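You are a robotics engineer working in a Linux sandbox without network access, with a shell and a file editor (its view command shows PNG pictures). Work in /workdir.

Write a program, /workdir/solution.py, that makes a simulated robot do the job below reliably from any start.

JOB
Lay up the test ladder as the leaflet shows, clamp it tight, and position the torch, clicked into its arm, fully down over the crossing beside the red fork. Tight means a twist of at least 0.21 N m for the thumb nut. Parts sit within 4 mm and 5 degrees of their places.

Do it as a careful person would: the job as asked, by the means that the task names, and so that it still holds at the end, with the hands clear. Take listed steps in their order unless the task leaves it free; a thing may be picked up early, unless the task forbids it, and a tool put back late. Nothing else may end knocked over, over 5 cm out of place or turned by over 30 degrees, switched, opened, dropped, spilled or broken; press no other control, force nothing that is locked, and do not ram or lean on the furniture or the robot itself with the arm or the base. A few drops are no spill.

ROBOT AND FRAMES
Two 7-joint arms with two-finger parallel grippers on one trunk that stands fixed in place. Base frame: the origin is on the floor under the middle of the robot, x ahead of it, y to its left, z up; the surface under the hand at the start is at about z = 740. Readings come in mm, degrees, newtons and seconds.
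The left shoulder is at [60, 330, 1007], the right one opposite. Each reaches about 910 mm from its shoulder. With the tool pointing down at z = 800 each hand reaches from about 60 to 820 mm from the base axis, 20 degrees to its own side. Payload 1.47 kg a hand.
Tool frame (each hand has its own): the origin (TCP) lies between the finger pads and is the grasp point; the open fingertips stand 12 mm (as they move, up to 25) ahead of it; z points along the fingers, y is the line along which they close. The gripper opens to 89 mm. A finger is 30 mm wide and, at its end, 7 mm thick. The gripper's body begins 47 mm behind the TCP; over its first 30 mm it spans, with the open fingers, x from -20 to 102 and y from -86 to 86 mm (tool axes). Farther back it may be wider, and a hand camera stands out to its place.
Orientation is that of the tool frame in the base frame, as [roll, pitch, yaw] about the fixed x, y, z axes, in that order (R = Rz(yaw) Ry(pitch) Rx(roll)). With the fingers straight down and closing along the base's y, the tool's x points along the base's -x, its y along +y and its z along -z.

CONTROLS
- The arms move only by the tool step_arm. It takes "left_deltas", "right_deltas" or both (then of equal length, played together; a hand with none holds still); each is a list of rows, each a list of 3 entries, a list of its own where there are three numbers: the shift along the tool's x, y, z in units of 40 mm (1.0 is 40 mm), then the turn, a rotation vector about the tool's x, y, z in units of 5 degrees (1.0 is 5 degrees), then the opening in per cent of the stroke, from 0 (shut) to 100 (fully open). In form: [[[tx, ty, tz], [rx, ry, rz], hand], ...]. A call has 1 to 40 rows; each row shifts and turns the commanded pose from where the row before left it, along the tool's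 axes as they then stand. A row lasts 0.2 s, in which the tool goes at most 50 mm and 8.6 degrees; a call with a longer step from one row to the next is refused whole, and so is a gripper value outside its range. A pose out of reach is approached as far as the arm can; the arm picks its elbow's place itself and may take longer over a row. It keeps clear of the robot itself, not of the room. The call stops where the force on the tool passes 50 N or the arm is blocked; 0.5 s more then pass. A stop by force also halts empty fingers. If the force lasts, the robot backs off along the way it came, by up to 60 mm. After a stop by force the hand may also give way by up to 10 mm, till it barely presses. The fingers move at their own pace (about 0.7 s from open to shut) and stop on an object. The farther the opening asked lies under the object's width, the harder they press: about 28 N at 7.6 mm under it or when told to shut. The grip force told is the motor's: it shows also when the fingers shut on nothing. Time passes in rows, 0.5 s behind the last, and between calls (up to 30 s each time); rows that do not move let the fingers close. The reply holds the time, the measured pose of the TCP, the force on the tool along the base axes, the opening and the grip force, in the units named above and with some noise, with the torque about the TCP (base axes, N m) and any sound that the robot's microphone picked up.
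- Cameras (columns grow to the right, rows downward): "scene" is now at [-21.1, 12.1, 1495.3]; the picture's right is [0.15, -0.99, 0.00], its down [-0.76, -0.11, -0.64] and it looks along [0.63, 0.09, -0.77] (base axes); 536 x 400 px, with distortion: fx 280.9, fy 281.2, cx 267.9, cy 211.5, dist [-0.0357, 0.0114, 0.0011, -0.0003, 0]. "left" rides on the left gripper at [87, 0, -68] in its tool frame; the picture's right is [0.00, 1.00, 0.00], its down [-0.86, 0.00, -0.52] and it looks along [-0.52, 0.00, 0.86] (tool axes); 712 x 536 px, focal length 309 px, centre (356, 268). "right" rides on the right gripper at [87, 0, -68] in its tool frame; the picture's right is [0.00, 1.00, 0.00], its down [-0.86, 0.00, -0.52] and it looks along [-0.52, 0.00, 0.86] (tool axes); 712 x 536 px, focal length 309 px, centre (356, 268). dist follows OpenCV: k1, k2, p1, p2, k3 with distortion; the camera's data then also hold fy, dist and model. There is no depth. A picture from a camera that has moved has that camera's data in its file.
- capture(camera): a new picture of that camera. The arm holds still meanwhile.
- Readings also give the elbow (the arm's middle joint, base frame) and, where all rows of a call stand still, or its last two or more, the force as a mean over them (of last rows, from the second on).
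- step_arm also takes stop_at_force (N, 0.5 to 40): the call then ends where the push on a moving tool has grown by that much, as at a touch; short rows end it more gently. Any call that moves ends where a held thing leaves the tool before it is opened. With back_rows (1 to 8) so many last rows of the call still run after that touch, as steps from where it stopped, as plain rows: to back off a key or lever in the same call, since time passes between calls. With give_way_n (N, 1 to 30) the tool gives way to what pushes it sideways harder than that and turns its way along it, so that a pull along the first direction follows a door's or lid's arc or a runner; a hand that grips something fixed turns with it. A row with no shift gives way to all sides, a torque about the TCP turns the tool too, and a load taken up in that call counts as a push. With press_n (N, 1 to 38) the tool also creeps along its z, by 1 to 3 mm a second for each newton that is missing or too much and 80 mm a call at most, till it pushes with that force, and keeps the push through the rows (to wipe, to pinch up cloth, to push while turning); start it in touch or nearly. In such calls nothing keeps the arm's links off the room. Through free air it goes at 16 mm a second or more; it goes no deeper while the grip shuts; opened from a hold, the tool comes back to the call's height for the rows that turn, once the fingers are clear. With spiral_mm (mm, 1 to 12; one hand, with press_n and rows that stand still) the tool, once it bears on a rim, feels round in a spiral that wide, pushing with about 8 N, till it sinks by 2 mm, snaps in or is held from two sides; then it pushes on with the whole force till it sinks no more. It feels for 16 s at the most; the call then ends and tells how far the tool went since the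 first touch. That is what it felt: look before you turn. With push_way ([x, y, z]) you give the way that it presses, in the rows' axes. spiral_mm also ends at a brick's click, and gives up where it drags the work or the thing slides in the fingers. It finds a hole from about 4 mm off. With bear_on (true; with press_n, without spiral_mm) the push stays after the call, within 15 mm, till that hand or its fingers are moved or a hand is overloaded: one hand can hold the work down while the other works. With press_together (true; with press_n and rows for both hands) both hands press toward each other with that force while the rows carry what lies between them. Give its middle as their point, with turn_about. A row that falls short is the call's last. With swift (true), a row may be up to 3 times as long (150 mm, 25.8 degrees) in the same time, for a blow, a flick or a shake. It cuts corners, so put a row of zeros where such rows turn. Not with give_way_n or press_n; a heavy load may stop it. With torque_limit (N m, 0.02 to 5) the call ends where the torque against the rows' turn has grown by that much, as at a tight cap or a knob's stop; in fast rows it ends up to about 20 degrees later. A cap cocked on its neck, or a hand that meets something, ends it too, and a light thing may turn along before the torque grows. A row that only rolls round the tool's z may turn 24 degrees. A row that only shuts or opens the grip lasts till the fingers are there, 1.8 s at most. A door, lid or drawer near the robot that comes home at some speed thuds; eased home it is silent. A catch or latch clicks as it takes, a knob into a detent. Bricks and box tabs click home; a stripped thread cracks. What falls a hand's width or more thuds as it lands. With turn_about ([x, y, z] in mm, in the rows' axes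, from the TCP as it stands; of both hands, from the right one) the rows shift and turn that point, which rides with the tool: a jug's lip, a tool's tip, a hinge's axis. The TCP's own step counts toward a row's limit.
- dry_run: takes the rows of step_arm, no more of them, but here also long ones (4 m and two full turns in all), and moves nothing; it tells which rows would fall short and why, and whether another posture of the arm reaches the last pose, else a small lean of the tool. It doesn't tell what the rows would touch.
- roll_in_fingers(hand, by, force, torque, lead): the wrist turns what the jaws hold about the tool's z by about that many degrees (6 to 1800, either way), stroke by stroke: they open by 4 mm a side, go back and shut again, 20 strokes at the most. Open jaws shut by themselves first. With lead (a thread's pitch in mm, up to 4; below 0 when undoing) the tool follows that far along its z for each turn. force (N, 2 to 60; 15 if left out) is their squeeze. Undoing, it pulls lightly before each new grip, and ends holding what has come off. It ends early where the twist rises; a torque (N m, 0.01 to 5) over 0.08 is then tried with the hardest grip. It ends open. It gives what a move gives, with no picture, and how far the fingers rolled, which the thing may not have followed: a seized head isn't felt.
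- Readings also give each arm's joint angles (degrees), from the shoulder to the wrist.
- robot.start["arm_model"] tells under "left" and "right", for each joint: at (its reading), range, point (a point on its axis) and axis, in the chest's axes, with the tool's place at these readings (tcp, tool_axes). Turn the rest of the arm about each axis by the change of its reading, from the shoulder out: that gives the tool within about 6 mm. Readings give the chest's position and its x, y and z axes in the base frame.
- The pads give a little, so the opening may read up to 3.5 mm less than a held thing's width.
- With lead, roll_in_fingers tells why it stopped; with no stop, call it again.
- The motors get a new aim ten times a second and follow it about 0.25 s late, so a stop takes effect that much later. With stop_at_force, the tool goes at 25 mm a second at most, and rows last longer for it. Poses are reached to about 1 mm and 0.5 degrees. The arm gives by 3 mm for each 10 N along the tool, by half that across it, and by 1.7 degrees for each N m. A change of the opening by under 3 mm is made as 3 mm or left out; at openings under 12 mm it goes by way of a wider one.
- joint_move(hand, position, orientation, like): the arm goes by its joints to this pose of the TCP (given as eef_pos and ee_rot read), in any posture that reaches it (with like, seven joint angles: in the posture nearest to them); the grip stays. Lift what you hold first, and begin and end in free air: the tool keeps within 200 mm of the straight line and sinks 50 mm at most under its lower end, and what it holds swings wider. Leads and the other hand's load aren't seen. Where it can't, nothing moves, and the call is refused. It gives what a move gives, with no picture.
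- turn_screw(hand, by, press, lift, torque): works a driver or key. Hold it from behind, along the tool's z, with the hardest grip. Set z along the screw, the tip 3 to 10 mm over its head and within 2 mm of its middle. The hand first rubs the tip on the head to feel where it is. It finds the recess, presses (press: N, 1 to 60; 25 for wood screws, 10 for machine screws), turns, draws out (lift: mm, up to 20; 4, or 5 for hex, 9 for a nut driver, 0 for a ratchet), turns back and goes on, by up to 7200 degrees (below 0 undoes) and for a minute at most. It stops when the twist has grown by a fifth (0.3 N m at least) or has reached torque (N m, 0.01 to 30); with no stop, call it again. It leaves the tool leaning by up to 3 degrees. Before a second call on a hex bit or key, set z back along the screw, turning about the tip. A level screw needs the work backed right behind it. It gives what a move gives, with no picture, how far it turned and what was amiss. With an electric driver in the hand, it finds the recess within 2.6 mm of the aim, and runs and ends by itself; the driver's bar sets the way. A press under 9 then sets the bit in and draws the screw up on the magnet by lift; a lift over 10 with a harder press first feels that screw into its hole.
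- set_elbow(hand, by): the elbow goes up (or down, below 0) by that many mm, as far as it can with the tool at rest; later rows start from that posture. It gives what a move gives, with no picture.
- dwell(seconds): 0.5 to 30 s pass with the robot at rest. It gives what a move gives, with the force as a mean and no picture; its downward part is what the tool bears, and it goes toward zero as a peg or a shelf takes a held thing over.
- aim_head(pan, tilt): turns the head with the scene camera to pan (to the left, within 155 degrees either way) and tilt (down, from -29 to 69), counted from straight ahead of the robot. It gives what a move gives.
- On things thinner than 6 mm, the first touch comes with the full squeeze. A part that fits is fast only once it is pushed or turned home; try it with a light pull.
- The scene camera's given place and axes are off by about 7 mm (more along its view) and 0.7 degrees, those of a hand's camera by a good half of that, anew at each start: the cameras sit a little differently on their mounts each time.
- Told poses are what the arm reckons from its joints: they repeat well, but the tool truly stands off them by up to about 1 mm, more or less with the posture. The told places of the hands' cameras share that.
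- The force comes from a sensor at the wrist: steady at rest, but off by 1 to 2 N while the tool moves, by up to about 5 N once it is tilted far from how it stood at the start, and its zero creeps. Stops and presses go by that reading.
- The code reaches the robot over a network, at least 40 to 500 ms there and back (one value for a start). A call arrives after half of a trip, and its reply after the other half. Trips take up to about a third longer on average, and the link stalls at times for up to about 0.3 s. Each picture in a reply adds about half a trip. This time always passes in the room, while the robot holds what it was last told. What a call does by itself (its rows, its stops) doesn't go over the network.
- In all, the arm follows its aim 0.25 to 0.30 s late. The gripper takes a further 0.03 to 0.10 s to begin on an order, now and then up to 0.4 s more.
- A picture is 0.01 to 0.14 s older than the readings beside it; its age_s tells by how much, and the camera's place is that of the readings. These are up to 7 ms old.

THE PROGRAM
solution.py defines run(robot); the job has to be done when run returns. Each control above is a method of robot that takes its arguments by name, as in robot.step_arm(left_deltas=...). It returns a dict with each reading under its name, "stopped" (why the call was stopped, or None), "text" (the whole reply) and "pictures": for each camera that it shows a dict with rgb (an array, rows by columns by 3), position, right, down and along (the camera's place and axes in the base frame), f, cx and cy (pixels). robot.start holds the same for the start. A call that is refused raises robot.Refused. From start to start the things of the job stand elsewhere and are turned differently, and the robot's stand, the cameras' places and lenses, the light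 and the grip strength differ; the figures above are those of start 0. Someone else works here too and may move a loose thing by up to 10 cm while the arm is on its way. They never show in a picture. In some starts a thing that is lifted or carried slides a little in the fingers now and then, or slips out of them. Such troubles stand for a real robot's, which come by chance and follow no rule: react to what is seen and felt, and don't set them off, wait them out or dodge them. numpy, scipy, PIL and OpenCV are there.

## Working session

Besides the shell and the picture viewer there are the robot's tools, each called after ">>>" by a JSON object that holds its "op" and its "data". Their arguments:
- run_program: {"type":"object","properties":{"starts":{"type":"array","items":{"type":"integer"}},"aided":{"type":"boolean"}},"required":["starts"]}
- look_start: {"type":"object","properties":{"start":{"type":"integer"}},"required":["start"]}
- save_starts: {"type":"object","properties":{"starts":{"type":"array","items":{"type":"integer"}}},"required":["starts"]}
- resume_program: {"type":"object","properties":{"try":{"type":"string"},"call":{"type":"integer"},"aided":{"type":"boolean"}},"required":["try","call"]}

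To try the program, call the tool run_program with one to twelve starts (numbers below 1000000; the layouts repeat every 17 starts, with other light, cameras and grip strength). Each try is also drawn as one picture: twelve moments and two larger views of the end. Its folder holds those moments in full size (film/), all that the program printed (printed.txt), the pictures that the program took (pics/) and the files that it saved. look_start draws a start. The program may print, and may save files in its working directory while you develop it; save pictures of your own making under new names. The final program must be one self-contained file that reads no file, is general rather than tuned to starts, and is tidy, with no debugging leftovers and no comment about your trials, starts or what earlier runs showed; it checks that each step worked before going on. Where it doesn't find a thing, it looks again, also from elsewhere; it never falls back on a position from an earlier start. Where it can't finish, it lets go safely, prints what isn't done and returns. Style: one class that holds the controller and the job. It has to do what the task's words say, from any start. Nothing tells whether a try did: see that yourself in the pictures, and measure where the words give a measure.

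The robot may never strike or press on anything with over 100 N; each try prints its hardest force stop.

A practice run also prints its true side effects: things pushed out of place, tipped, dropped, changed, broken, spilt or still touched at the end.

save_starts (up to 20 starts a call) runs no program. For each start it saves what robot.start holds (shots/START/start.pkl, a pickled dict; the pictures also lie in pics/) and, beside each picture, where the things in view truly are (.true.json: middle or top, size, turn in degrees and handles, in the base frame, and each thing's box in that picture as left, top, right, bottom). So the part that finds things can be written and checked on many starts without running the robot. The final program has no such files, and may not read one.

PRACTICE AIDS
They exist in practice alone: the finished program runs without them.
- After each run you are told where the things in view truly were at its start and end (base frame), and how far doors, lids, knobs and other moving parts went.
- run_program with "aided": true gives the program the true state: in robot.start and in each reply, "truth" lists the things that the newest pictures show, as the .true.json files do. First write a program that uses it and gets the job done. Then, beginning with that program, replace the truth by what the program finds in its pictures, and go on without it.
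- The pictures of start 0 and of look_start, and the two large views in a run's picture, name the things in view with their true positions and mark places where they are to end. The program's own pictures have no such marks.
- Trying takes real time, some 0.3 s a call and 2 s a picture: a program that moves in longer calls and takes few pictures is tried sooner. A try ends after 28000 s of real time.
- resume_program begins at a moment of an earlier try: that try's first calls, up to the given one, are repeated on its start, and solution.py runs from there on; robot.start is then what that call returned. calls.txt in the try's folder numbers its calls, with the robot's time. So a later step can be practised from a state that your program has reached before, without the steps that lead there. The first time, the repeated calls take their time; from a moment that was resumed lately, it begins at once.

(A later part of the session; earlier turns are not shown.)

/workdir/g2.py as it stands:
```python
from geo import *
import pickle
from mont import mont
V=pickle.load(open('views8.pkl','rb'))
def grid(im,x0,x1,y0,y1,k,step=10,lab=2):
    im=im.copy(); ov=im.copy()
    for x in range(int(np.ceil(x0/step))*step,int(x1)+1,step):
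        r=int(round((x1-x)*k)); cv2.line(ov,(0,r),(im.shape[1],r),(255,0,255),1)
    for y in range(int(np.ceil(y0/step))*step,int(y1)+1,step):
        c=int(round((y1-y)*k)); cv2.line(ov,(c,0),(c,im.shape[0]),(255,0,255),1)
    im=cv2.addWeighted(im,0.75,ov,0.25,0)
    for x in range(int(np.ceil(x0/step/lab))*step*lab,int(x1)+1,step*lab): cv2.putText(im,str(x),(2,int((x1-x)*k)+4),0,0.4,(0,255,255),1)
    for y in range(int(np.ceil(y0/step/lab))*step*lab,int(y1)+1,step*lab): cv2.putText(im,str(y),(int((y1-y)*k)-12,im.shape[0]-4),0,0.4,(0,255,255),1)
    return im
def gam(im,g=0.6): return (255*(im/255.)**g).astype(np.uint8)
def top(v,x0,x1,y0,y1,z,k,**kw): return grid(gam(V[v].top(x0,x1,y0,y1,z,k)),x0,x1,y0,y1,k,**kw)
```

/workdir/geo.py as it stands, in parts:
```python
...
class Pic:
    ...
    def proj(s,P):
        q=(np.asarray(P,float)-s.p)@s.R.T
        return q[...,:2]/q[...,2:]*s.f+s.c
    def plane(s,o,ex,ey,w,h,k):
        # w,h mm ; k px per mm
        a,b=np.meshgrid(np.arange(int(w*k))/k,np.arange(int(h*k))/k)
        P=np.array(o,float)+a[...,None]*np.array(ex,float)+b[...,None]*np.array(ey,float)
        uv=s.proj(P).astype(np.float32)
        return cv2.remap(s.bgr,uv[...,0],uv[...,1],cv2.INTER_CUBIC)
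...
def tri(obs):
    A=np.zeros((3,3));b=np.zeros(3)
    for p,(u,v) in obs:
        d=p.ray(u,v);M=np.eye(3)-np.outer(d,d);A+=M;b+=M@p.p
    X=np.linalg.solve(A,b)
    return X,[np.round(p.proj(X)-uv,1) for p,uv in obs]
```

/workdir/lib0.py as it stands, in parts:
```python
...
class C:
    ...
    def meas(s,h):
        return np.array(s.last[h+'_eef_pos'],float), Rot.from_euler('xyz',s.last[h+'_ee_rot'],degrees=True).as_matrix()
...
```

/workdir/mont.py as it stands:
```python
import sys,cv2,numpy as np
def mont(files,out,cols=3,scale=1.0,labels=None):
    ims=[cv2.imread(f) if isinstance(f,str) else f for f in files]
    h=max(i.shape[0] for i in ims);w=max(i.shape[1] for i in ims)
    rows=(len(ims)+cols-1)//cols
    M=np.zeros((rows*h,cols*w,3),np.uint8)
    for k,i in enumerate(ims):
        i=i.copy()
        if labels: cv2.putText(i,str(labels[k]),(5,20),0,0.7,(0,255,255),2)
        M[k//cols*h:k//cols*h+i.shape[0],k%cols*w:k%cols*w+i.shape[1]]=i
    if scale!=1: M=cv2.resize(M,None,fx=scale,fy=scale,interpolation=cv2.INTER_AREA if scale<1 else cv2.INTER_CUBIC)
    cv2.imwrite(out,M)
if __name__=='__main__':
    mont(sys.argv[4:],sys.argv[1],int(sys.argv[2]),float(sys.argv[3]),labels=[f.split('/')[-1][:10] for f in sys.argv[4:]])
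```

View /workdir/v/a.png

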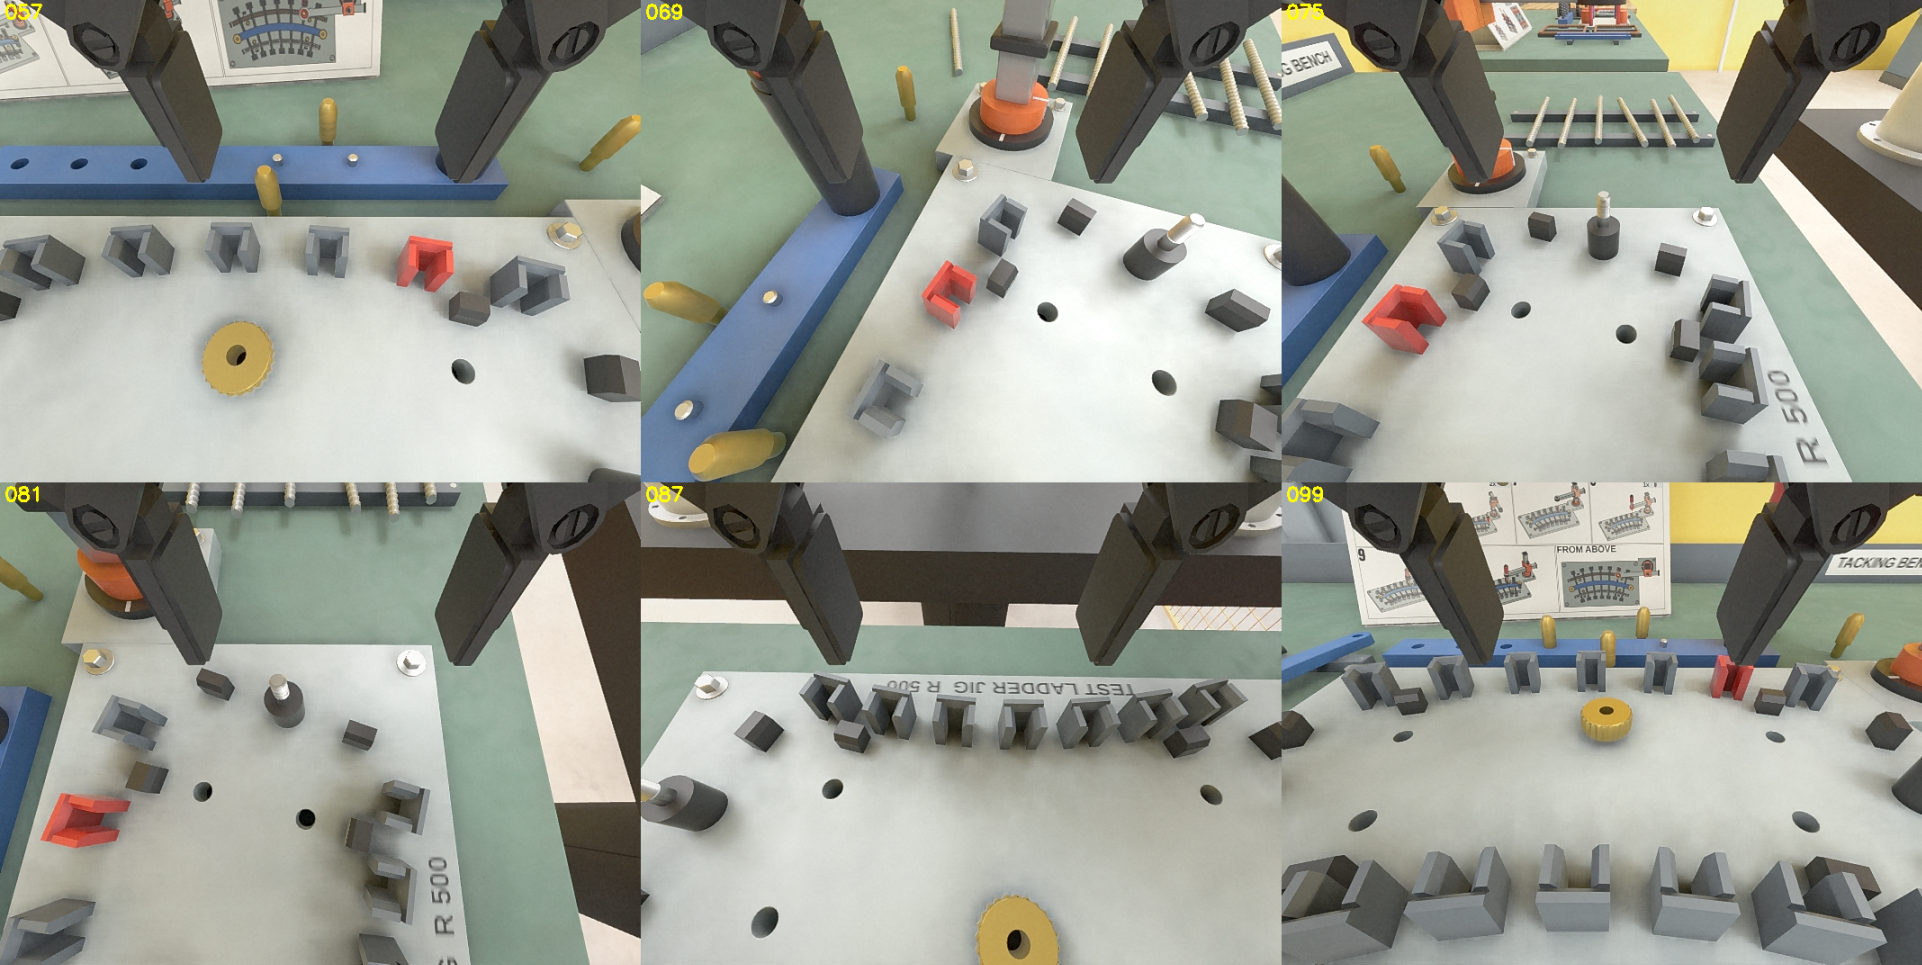

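View /workdir/v/b.png

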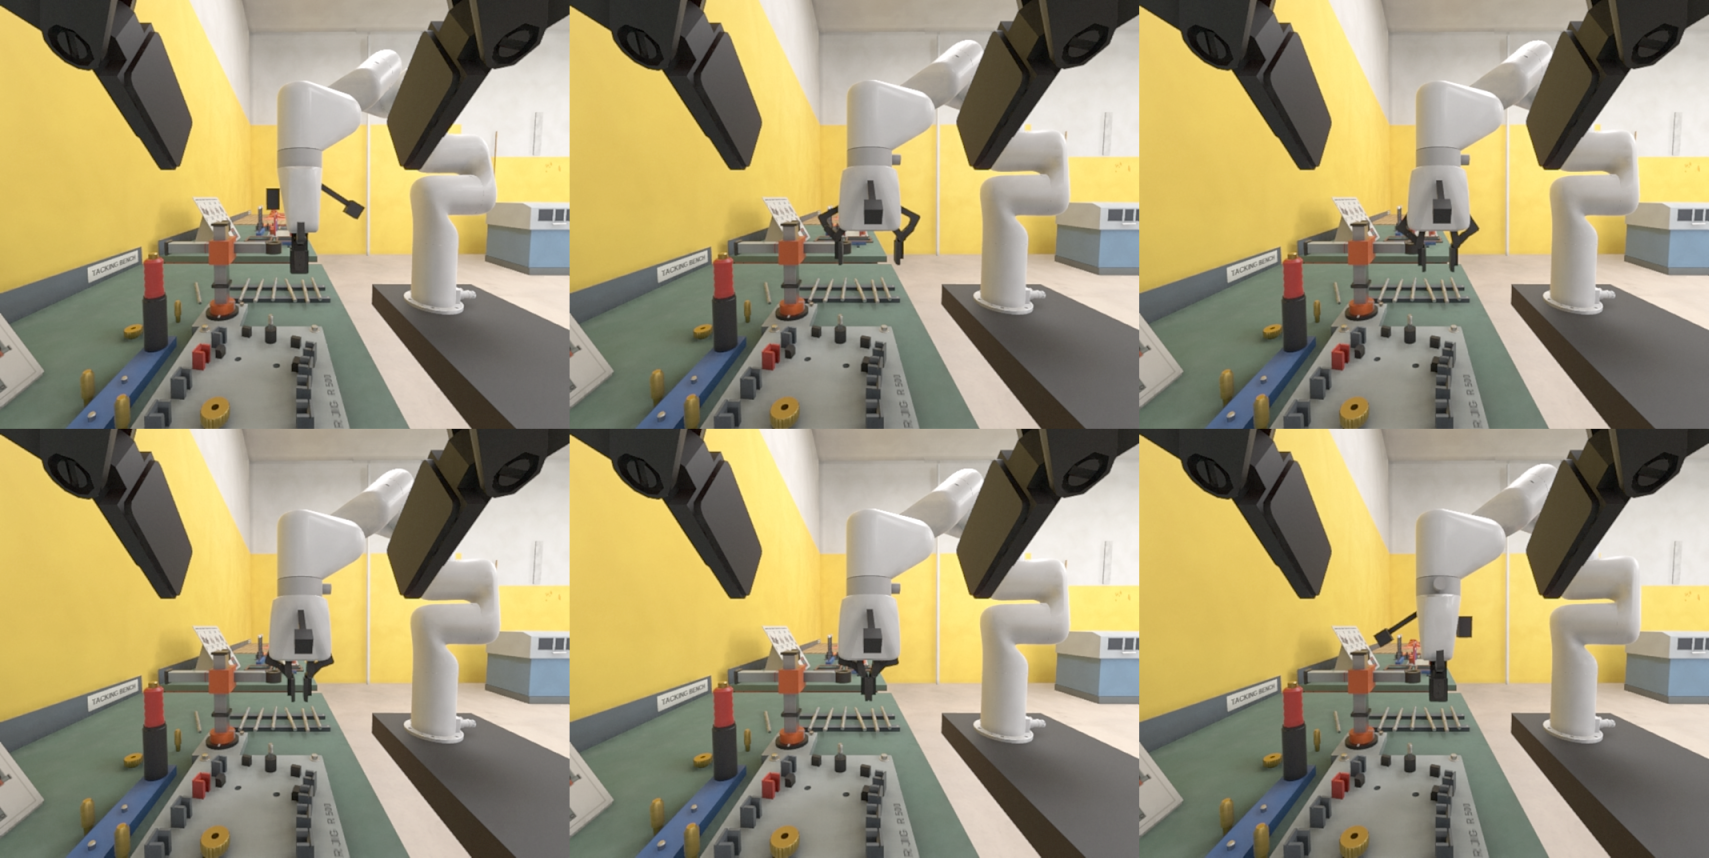

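```bash
cd /workdir
cat > cal2.py <<'E'
from geo import *
import glob,pickle
from scipy.optimize import least_squares
from scipy.spatial.transform import Rotation as Rot
x=pickle.load(open('cal8.pkl','rb'))
V=pickle.load(open('views8.pkl','rb'))
def hole(p,X):
    k=6;w=12
    im=p.top(X[0]-w,X[0]+w,X[1]-w,X[1]+w,760,k).astype(float).mean(2)
    bg=np.percentile(im,70)
    if bg<100: return None
    m=(im<bg*0.72).astype(np.uint8)
    n,l,st,ce=cv2.connectedComponentsWithStats(m)
    for i in range(1,n):
        a=st[i,4]/k/k
        if 60<a<120 and abs(st[i,2]-st[i,3])<9 and st[i,2]<13*k:
            Y=np.array([X[0]+w-ce[i,1]/k,X[1]+w-ce[i,0]/k,760]); return p.proj(Y),2*np.sqrt(a/np.pi)
H=np.array([[0,115,760],[-58.2,100.7,760],[0,-115,760],[-58.2,-100.7,760.]])
yaw=np.radians(-0.129);o=np.array([495.567,28.227,-0.836]);Rj=Rot.from_euler('z',yaw).as_matrix()
for f in sorted(glob.glob('runs/006_start8/pics/*right.png'))[7:]:
    p=Pic(f)
    p.p=p.p+p.R.T@x[:3]; p.R=Rot.from_rotvec(x[3:6],degrees=True).as_matrix()@p.R
    p.p=Rj.T@(p.p-o); p.R=p.R@Rj
    ob=[(j,hole(p,H[j])) for j in range(4)]; ob=[(j,r) for j,r in ob if r is not None]
    p0=p.p.copy()
    def rr(d):
        p.p=p0+d
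        return np.concatenate([p.proj(H[j])-r[0] for j,r in ob]+[d*0.3])
    d=least_squares(rr,np.zeros(3)).x; e=rr(d)
    print(f[-13:-10],np.round(d,2),np.round(e[:-3],1),[round(r[1],1) for j,r in ob])
    V['b'+f[-13:-10]]=p
pickle.dump(V,open('views8.pkl','wb'))
E
python3 cal2.py
cat >> g2.py <<'E'
def crop(v,C,half,lines=(),size=480,g=0.55):
    p=V[v] if isinstance(v,str) else v
    C=np.array(C,float); d=C-p.p; dist=np.linalg.norm(d); d/=dist
    ex=np.cross(d,[0,0,1.]); ex/=np.linalg.norm(ex); ey=np.cross(d,ex); k=size/2/half
    im=gam(p.plane(C-ex*half-ey*half,ex,ey,2*half,2*half,k),g)
    for L in lines:
        L=np.array(L,float)-p.p; Q=L*(dist/(L@d))[:,None]+p.p-C
        uv=np.c_[(Q@ex+half)*k,(Q@ey+half)*k]
        cv2.polylines(im,[(uv*16).astype(np.int32)],False,(0,255,0),1,cv2.LINE_AA,4)
    return im
def circ(c,r,n=24): 
    a=np.linspace(0,2*np.pi,n+1); return np.c_[c[0]+r*np.cos(a),c[1]+r*np.sin(a),np.full(n+1,c[2])]
CX=-471.2
def pol(ang,r,t,z):
    a=np.radians(ang); return [CX+r*np.cos(a)-t*np.sin(a),r*np.sin(a)+t*np.cos(a),z]
def pbox(ang,r0,r1,t0,t1,z0,z1):
    c=[(r0,t0),(r1,t0),(r1,t1),(r0,t1),(r0,t0)]
    return [[pol(ang,r,t,z) for r,t in c] for z in (z0,z1)]+[[pol(ang,r,t,z0),pol(ang,r,t,z1)] for r,t in c[:4]]
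E
python3 -c "
from g2 import *
A=5.7
def fork(a,o):
    if o: return pbox(a,523,537,4.5,10,760,786)+pbox(a,523,537,-10,-4.5,760,786)+pbox(a,535,540,-10,10,760,786)
    return pbox(a,374,388,4.5,10,760,786)+pbox(a,374,388,-10,-4.5,760,786)+pbox(a,371,376,-10,10,760,786)
ims=[crop(v,pol(-2*A,530,0,773),25,fork(-2*A,1),400) for v in ('b057','b063','b075','b081')]
ims+=[crop(v,pol(a,380,0,773),25,fork(a,0),400) for v,a in (('b087',0),('b099',0),('b093',-A),('b075',-3*A))]
mont(ims,'v/a.png',4,1)
"
```

```text
057 [-1.02  0.71 -0.44] [ 0. -0.] [np.float64(11.0)]
063 [-0.82  0.48 -0.31] [ 0.2 -0.3 -0.3 -0.4  0.2  0.7] [np.float64(11.0), np.float64(11.0), np.float64(11.1)]
069 [ 0.17  1.3  -0.22] [ 0.1 -0.1 -0.1  0. ] [np.float64(11.0), np.float64(11.1)]
075 [ 0.41  1.27 -1.16] [-0.  -0.1  0.   0.1] [np.float64(11.1), np.float64(11.1)]
081 [ 0.8   0.76 -0.02] [ 0.  -0.1  0.   0. ] [np.float64(10.9), np.float64(11.0)]
087 [ 0.96 -0.08 -0.86] [ 0.1  0.8 -0.3 -0.3  0.4 -0.4] [np.float64(11.0), np.float64(11.1), np.float64(11.2)]
093 [ 0.82  0.7  -0.9 ] [-0.1 -0.1  0.1  0.1] [np.float64(11.1), np.float64(11.1)]
099 [-1.02  0.22 -1.14] [ 0.   0.  -0.1 -0.3  0.   0.4  0.  -0.1] [np.float64(11.0), np.float64(11.1), np.float64(10.9), np.float64(11.0)]
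105 [0. 0. 0.] [] []
```

View /workdir/v/a.png

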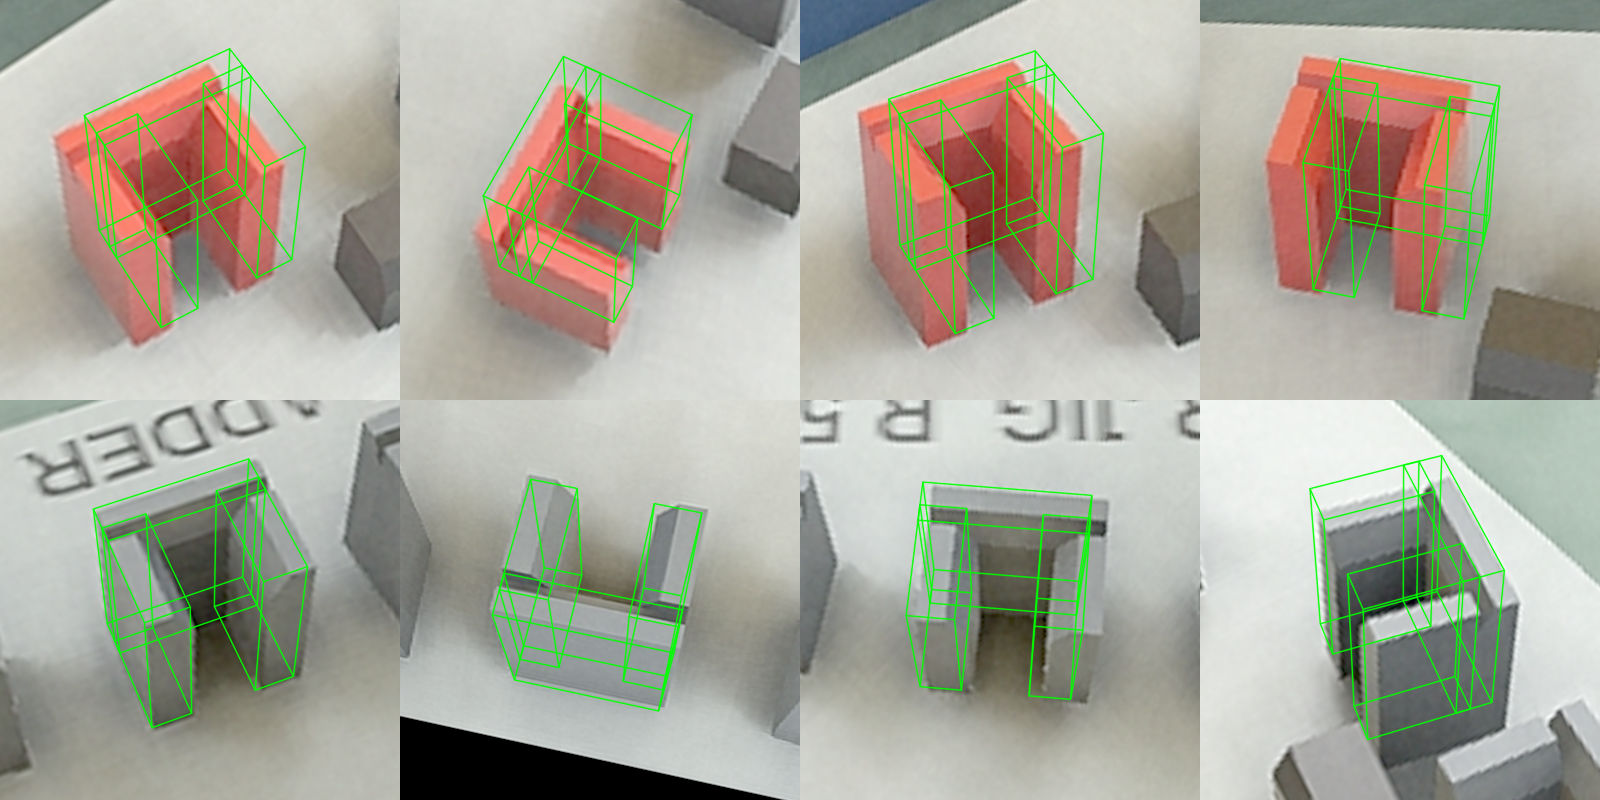

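```bash
cd /workdir; python3 -c "
from g2 import *
A=5.5
def fork(a,o):
    if o: return pbox(a,522,534,5,10.5,760,786)+pbox(a,522,534,-10.5,-5,760,786)+pbox(a,534,539.5,-10.5,10.5,760,786)
    return pbox(a,376,388,5,10.5,760,786)+pbox(a,376,388,-10.5,-5,760,786)+pbox(a,370.5,376,-10.5,10.5,760,786)
ims=[crop(v,pol(-2*A,530,0,773),25,fork(-2*A,1),380) for v in ('b063','b081')]
ims+=[crop(v,pol(a,380,0,773),25,fork(a,0),380) for v,a in (('b093',-A),('b075',-3*A))]
ims+=[crop(v,pol(-13.75,512,0,767),20,pbox(-13.75,508,518,-7,7,760,774),380) for v in ('b063','b075')]
ims+=[crop(v,pol(-13.75,397,0,767),20,pbox(-13.75,392,402,-7,7,760,774),380) for v in ('b087','b075')]
ims+=[crop(v,pol(-20.9,500,0,767),20,pbox(-20.9,493,507,-4,4,760,774),380) for v in ('b069','b081')]
S=[-46,-163.5]
L=[circ([*S,760],10),circ([*S,782],10),circ([*S,790],5),circ([*S,806],4)]
ims+=[crop(v,[*S,783],32,L,380) for v in ('b069','b075')]
mont(ims,'v/a.png',4,1)
"
```

```text
(no output)
```

View /workdir/v/a.png

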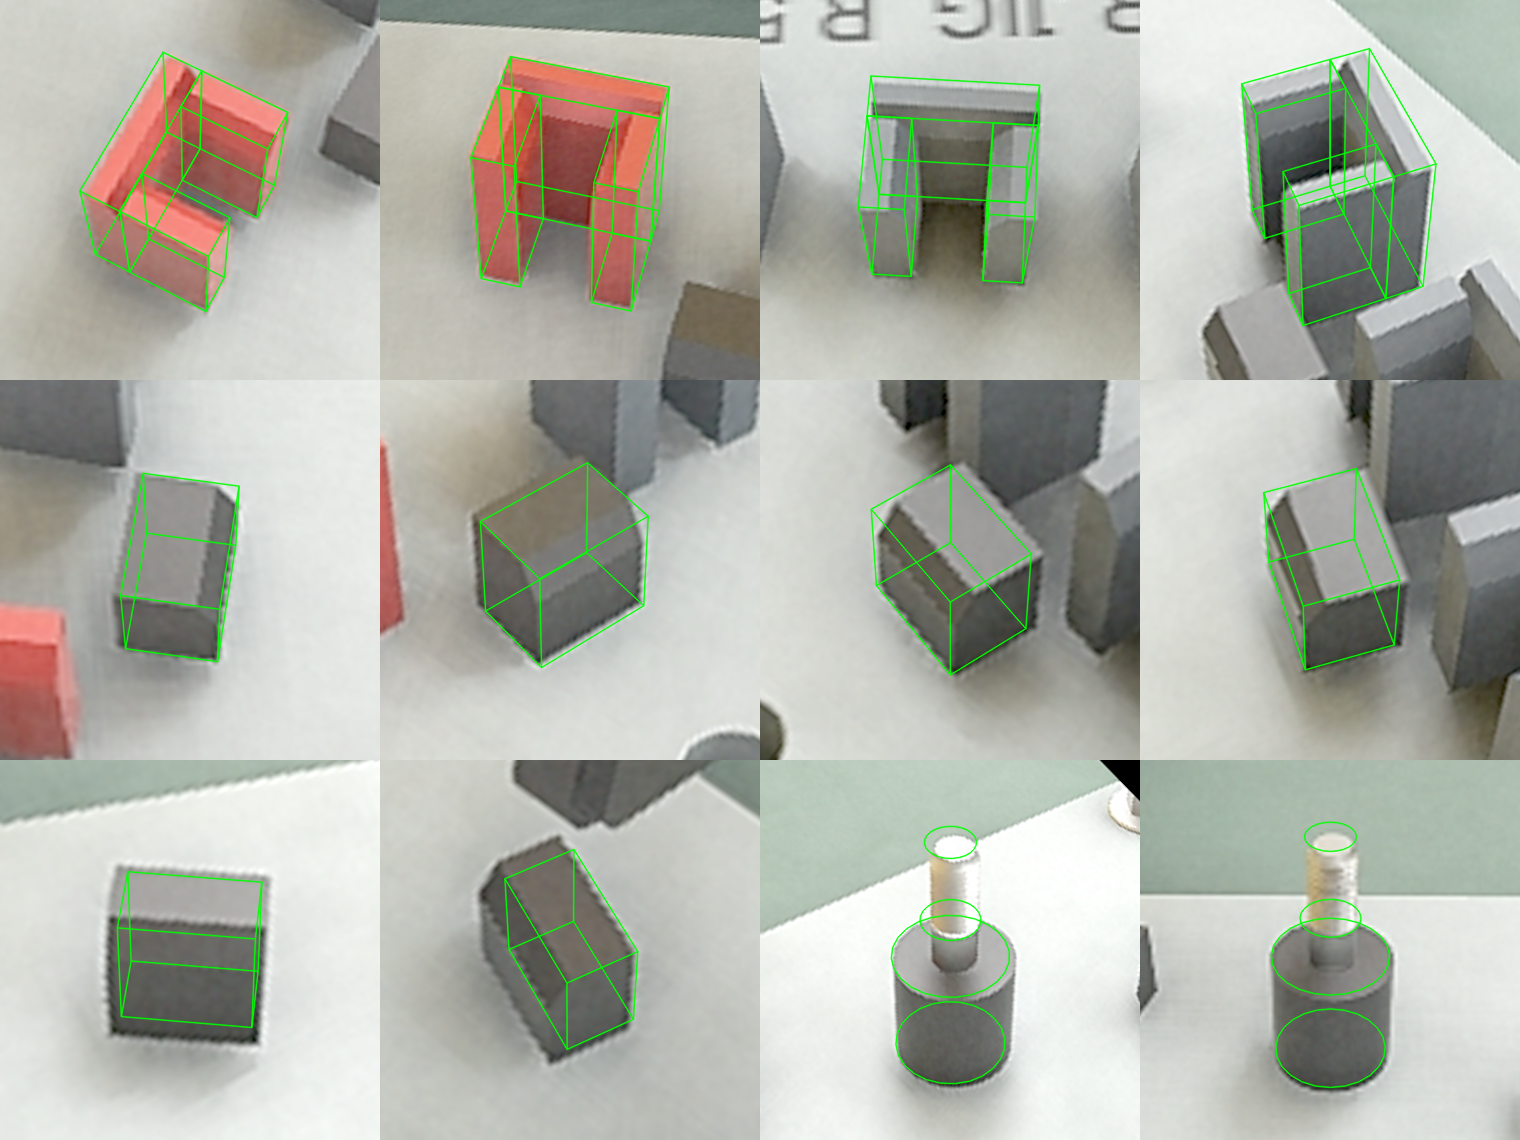

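```bash
cd /workdir
cat >> g2.py <<'E'
def box(x0,x1,y0,y1,z0,z1):
    c=[(x0,y0),(x1,y0),(x1,y1),(x0,y1),(x0,y0)]
    return [[[x,y,z] for x,y in c] for z in (z0,z1)]+[[[x,y,z0],[x,y,z1]] for x,y in c[:4]]
E
python3 -c "
from g2 import *
def un(x,y,i): return (711-(x/0.9-712*(i%3)),535-(y/0.9-536*(i//3)))
n=['034','039','044','049','063','068']
def T(*pts):
    print(np.round(tri([(V[n[i]],un(x,y,i)) for i,x,y in pts])[0],1))
T((0,346,363),(1,984,283),(2,1625,215),(3,226,791),(4,978,831),(5,1735,722))
T((0,355,241),(1,983,161),(3,320,704),(4,982,699),(5,1634,640))
T((0,303,240),(1,938,160),(3,294,689),(4,937,698),(5,1614,660))
T((0,346,114),(4,975,620),(3,393,708),(5,1533,646))
T((1,854,170),(2,1501,176),(5,1457,749))
"
```

```text
[ -43.2 -297.6  902.6]
[  61.  -300.1  948.1]
[  60.7 -261.4  950.2]
[ 190.3 -300.   898. ]
[ 137.7 -151.4  907.1]
```

```bash
cd /workdir; python3 -c "
from g2 import *
L=[circ([-43,-299,903],19),circ([-43,-299,903],11.5),circ([-43,-299,877],19)]
L+=box(-25,186,-309,-289,880,900)+box(186,192,-313,-285,876,904)
L2=box(36,84,-316,-237,866,916)+[circ([60,-299,948],7),circ([60,-299,940],11),circ([60,-299,926],11)]+box(42,78,-278,-242,946,951)
L3=box(46,74,-274,-246,790,946)+box(42,78,-278,-242,818,826)+[circ([60,-260,790],27),circ([60,-260,768],35)]
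ims=[crop(v,[60,-285,870],140,L+L2+L3,620,0.7) for v in ('049','068','044','063')]
L=[circ([140,-148,760],16),circ([140,-148,835],16),circ([140,-148,840],14),circ([140,-148,896],14),circ([140,-148,908],7)]+box(120,160,-175,202,740,760)
ims+=[crop(v,[140,-148,830],95,L,620,0.6) for v in ('044','068')]
mont([ims[i] for i in (0,1,4,2,3,5)],'v/a.png',3,1)
"
```

```text
(no output)
```

View /workdir/v/a.png

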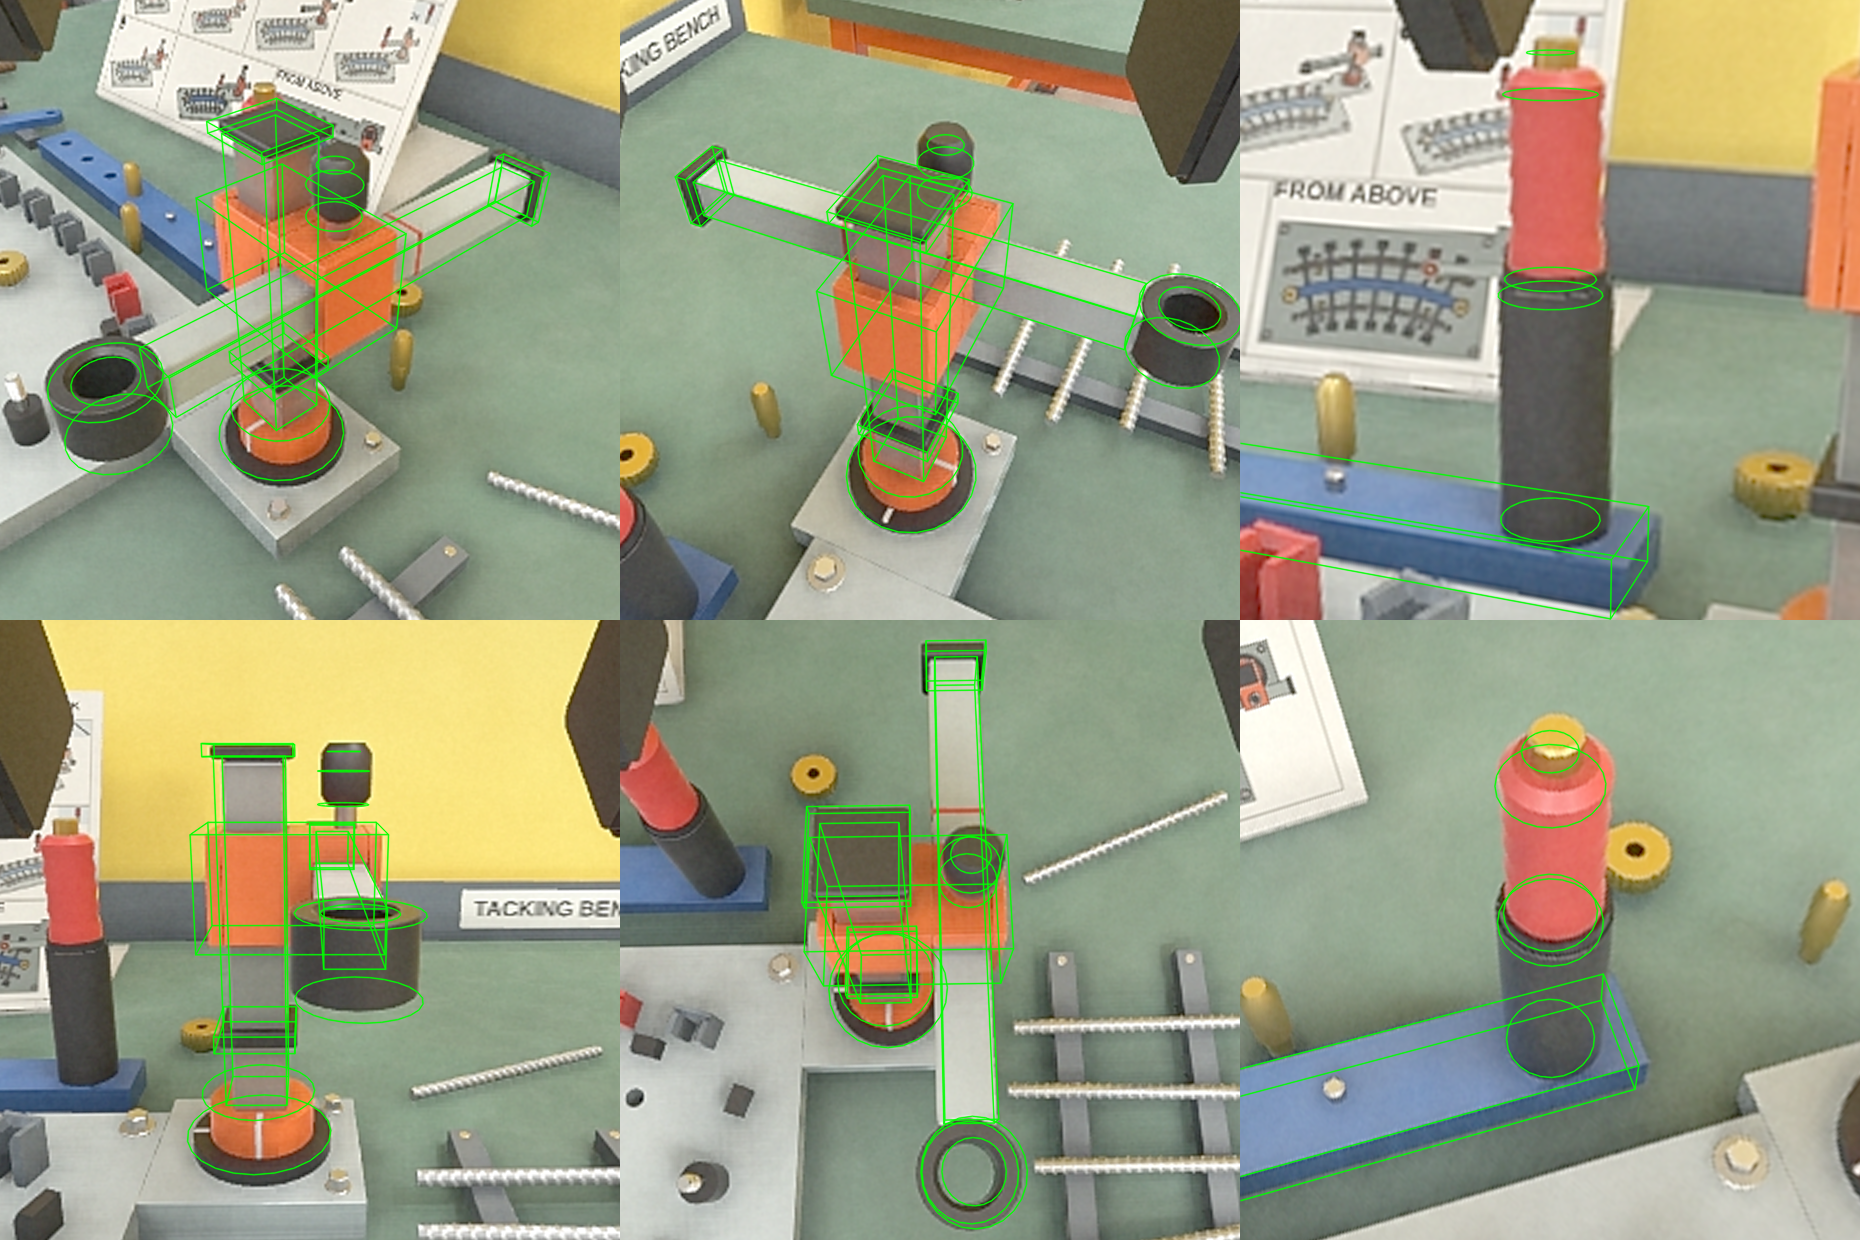

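```bash
cd /workdir
cat > solution.py <<'E'
import sys; sys.path.insert(0,'/workdir')
from lib0 import *
def run(robot):
    c=C(robot); h='right'
    P,R=c.meas(h)
    rng=np.random.default_rng(0)
    def go(dp,rv,n=1,pad=0):
        nonlocal P,R
        rows=[]
        for i in range(n):
            rows.append([list(R.T@np.array(dp)/n/40),list(np.array(rv)/n/5),100]); P=P+np.array(dp)/n; R=R@Rot.from_rotvec(np.array(rv)/n,degrees=True).as_matrix()
        c.last=robot.step_arm(right_deltas=rows+[[[0,0,0],[0,0,0],100]]*pad)
        q,Q=c.meas(h)
        print(np.round(dp,1),np.round(rv,1),n,pad,'| e',np.round(q-P,1),np.round(Rot.from_matrix(Q@R.T).as_rotvec(degrees=True),2),c.last['time'])
    go([80,150,-230],[0,0,40],10)
    go([0,0,0],[0,0,0])
    for i in range(6): go([0,0,-0.3],[0,0,0])
    for i in range(4): go([0,0,0.02],[0,0,0])
    for i in range(4): go([0,0,0],[0,0,0.1])
    for i in range(6): go([0,0,(-1)**i*20],[0,0,0],4)
    for i in range(4): go([0,0,(-1)**i*20],[0,0,0],20,2)
    for i in range(6): go([(-1)**i*3,0,0],[0,0,0],1,2)
    for i in range(3):
        c.last=robot.step_arm(right_deltas=[[[0,0,2/40],[0,0,0],100]]*5,stop_at_force=5);P=P+R[:,2]*10
        q,Q=c.meas(h); print('guard',np.round(q-P,1),np.round(Rot.from_matrix(Q@R.T).as_rotvec(degrees=True),2),c.last['time'])
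E
```

```text
(no output)
```

>>> {"op": "run_program", "data": {"starts": [8]}}

```text
start 8: the program ran to its end; ended at 64 s after 35 calls; force stops 0; side effects: none; picture: runs/007_start8/film.png
truly, at the start (base frame, mm): locating pin middle [600.0, 17.0, 763.0], turned 33.0 degrees; locating pin middle [649.0, -233.0, 763.0], turned 124.0 degrees; locating pin middle [669.0, -22.0, 763.0], turned -120.0 degrees; locating pin middle [635.0, 75.0, 765.0], turned -90.0 degrees; long curved bar middle [523.0, 465.0, 754.0], turned -178.0 degrees; short curved bar middle [490.0, 358.0, 759.0], turned 0.0 degrees; ladder rung middle [341.0, -394.0, 756.0], turned 1.0 degrees; ladder rung middle [372.0, -373.0, 756.0], turned 1.0 degrees; ladder rung middle [412.0, -382.0, 756.0], turned 8.0 degrees; ladder rung middle [453.0, -390.0, 756.0], turned 0.0 degrees; ladder rung middle [494.0, -377.0, 756.0], turned -1.0 degrees; ladder rung middle [533.0, -383.0, 756.0], turned 1.0 degrees; ladder rung middle [663.0, -390.0, 744.0], turned 23.0 degrees; clamp strap middle [490.0, 296.0, 757.0], turned 0.0 degrees; thumb nut middle [498.0, 19.0, 768.0], turned 71.0 degrees; thumb nut middle [709.0, -178.0, 748.0], turned -82.0 degrees
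truly, at the end (base frame, mm): locating pin middle [600.0, 17.0, 763.0], turned 33.0 degrees; locating pin middle [649.0, -233.0, 763.0], turned 124.0 degrees; locating pin middle [669.0, -22.0, 763.0], turned -120.0 degrees; locating pin middle [635.0, 75.0, 765.0], turned -90.0 degrees; long curved bar middle [523.0, 465.0, 754.0], turned -178.0 degrees; short curved bar middle [490.0, 358.0, 759.0], turned 0.0 degrees; ladder rung middle [341.0, -394.0, 756.0], turned 1.0 degrees; ladder rung middle [372.0, -373.0, 756.0], turned 1.0 degrees; ladder rung middle [412.0, -382.0, 756.0], turned 8.0 degrees; ladder rung middle [453.0, -390.0, 756.0], turned 0.0 degrees; ladder rung middle [494.0, -377.0, 756.0], turned -1.0 degrees; ladder rung middle [533.0, -383.0, 756.0], turned 1.0 degrees; ladder rung middle [663.0, -390.0, 744.0], turned 23.0 degrees; clamp strap middle [490.0, 296.0, 757.0], turned 0.0 degrees; thumb nut middle [498.0, 19.0, 768.0], turned 71.0 degrees; thumb nut middle [709.0, -178.0, 748.0], turned -82.0 degrees
[  80  150 -230] [ 0  0 40] 10 0 | e [-0.5  0.2 -0.5] [-0.08  0.06 -0.  ] 2.8
[0 0 0] [0 0 0] 1 0 | e [-0.5 -0.1 -0.2] [-0.06 -0.08 -0.  ] 3.9
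[ 0.   0.  -0.3] [0 0 0] 1 0 | e [-0.5 -0.1  0.1] [-0.06 -0.08 -0.  ] 5.0
[ 0.   0.  -0.3] [0 0 0] 1 0 | e [-0.5 -0.1  0.4] [-0.06 -0.08 -0.  ] 6.0
[ 0.   0.  -0.3] [0 0 0] 1 0 | e [-0.6  0.9 -0.6] [-0.06 -0.08 -0.  ] 7.0
[ 0.   0.  -0.3] [0 0 0] 1 0 | e [-0.6  0.9 -0.2] [-0.06 -0.08 -0.  ] 8.0
[ 0.   0.  -0.3] [0 0 0] 1 0 | e [-0.6  0.9  0.1] [-0.06 -0.08 -0.  ] 9.1
[ 0.   0.  -0.3] [0 0 0] 1 0 | e [-0.6  0.9  0.4] [-0.06 -0.08 -0.  ] 10.2
[0. 0. 0.] [0 0 0] 1 0 | e [-0.6  0.9  0.4] [-0.06 -0.08 -0.  ] 11.2
[0. 0. 0.] [0 0 0] 1 0 | e [-0.6  0.9  0.4] [-0.06 -0.08 -0.  ] 12.3
[0. 0. 0.] [0 0 0] 1 0 | e [-0.6  0.9  0.3] [-0.06 -0.08 -0.  ] 13.3
[0. 0. 0.] [0 0 0] 1 0 | e [-0.6  0.9  0.3] [-0.06 -0.08 -0.  ] 14.4
[0 0 0] [0.  0.  0.1] 1 0 | e [-0.6  0.9  0.3] [-0.06 -0.08  0.1 ] 15.5
[0 0 0] [0.  0.  0.1] 1 0 | e [-0.6  0.9  0.3] [-0.06 -0.08  0.2 ] 16.5
[0 0 0] [0.  0.  0.1] 1 0 | e [-0.6  0.9  0.3] [-0.06 -0.08  0.3 ] 17.5
[0 0 0] [0.  0.  0.1] 1 0 | e [-0.7  0.7 -0.6] [-0.07 -0.08 -0.1 ] 18.6
[ 0  0 20] [0 0 0] 4 0 | e [-0.2  0.3 -0.5] [ 0.01 -0.14 -0.1 ] 20.3
[  0   0 -20] [0 0 0] 4 0 | e [ 0.4  0.7 -0.5] [-0.07 -0.08 -0.1 ] 21.9
[ 0  0 20] [0 0 0] 4 0 | e [-0.3  0.4 -0.2] [ 0.01 -0.14 -0.1 ] 23.6
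[  0   0 -20] [0 0 0] 4 0 | e [-0.2  0.6 -0.2] [-0.07 -0.08 -0.1 ] 25.3
[ 0  0 20] [0 0 0] 4 0 | e [-0.5  0.1 -0.1] [ 0.01 -0.14 -0.1 ] 26.9
[  0   0 -20] [0 0 0] 4 0 | e [ 0.4  0.  -0.7] [-0.07 -0.08 -0.1 ] 28.6
[ 0  0 20] [0 0 0] 20 2 | e [-0.4  1.   0.2] [-0.07 -0.08 -0.1 ] 33.8
[  0   0 -20] [0 0 0] 20 2 | e [-0.2  0.   0.1] [-0.07 -0.08 -0.1 ] 39.1
[ 0  0 20] [0 0 0] 20 2 | e [-0.4  0.3  0.1] [-0.07 -0.08 -0.1 ] 44.4
[  0   0 -20] [0 0 0] 20 2 | e [0.  0.8 0. ] [-0.07 -0.08 -0.1 ] 49.6
[3 0 0] [0 0 0] 1 2 | e [-0.4  0.4  0.5] [-0.07 -0.08 -0.1 ] 51.0
[-3  0  0] [0 0 0] 1 2 | e [-0.5  0.4  0.3] [-0.07 -0.08 -0.1 ] 52.5
[3 0 0] [0 0 0] 1 2 | e [ 0.1  0.8 -0.1] [-0.07 -0.08 -0.1 ] 54.0
[-3  0  0] [0 0 0] 1 2 | e [0.1 0.4 0. ] [-0.07 -0.08 -0.1 ] 55.5
[3 0 0] [0 0 0] 1 2 | e [-0.4  0.6  0.1] [-0.07 -0.08 -0.1 ] 56.9
[-3  0  0] [0 0 0] 1 2 | e [-0.6  0.6  0. ] [-0.07 -0.08 -0.1 ] 58.3
guard [-0.4  0.6  0.4] [-0.07 -0.08 -0.1 ] 60.2
guard [ 0.   0.  -0.3] [-0.07 -0.08 -0.1 ] 62.1
guard [ 0.   0.6 -0.3] [-0.07 -0.08 -0.1 ] 64.0
```

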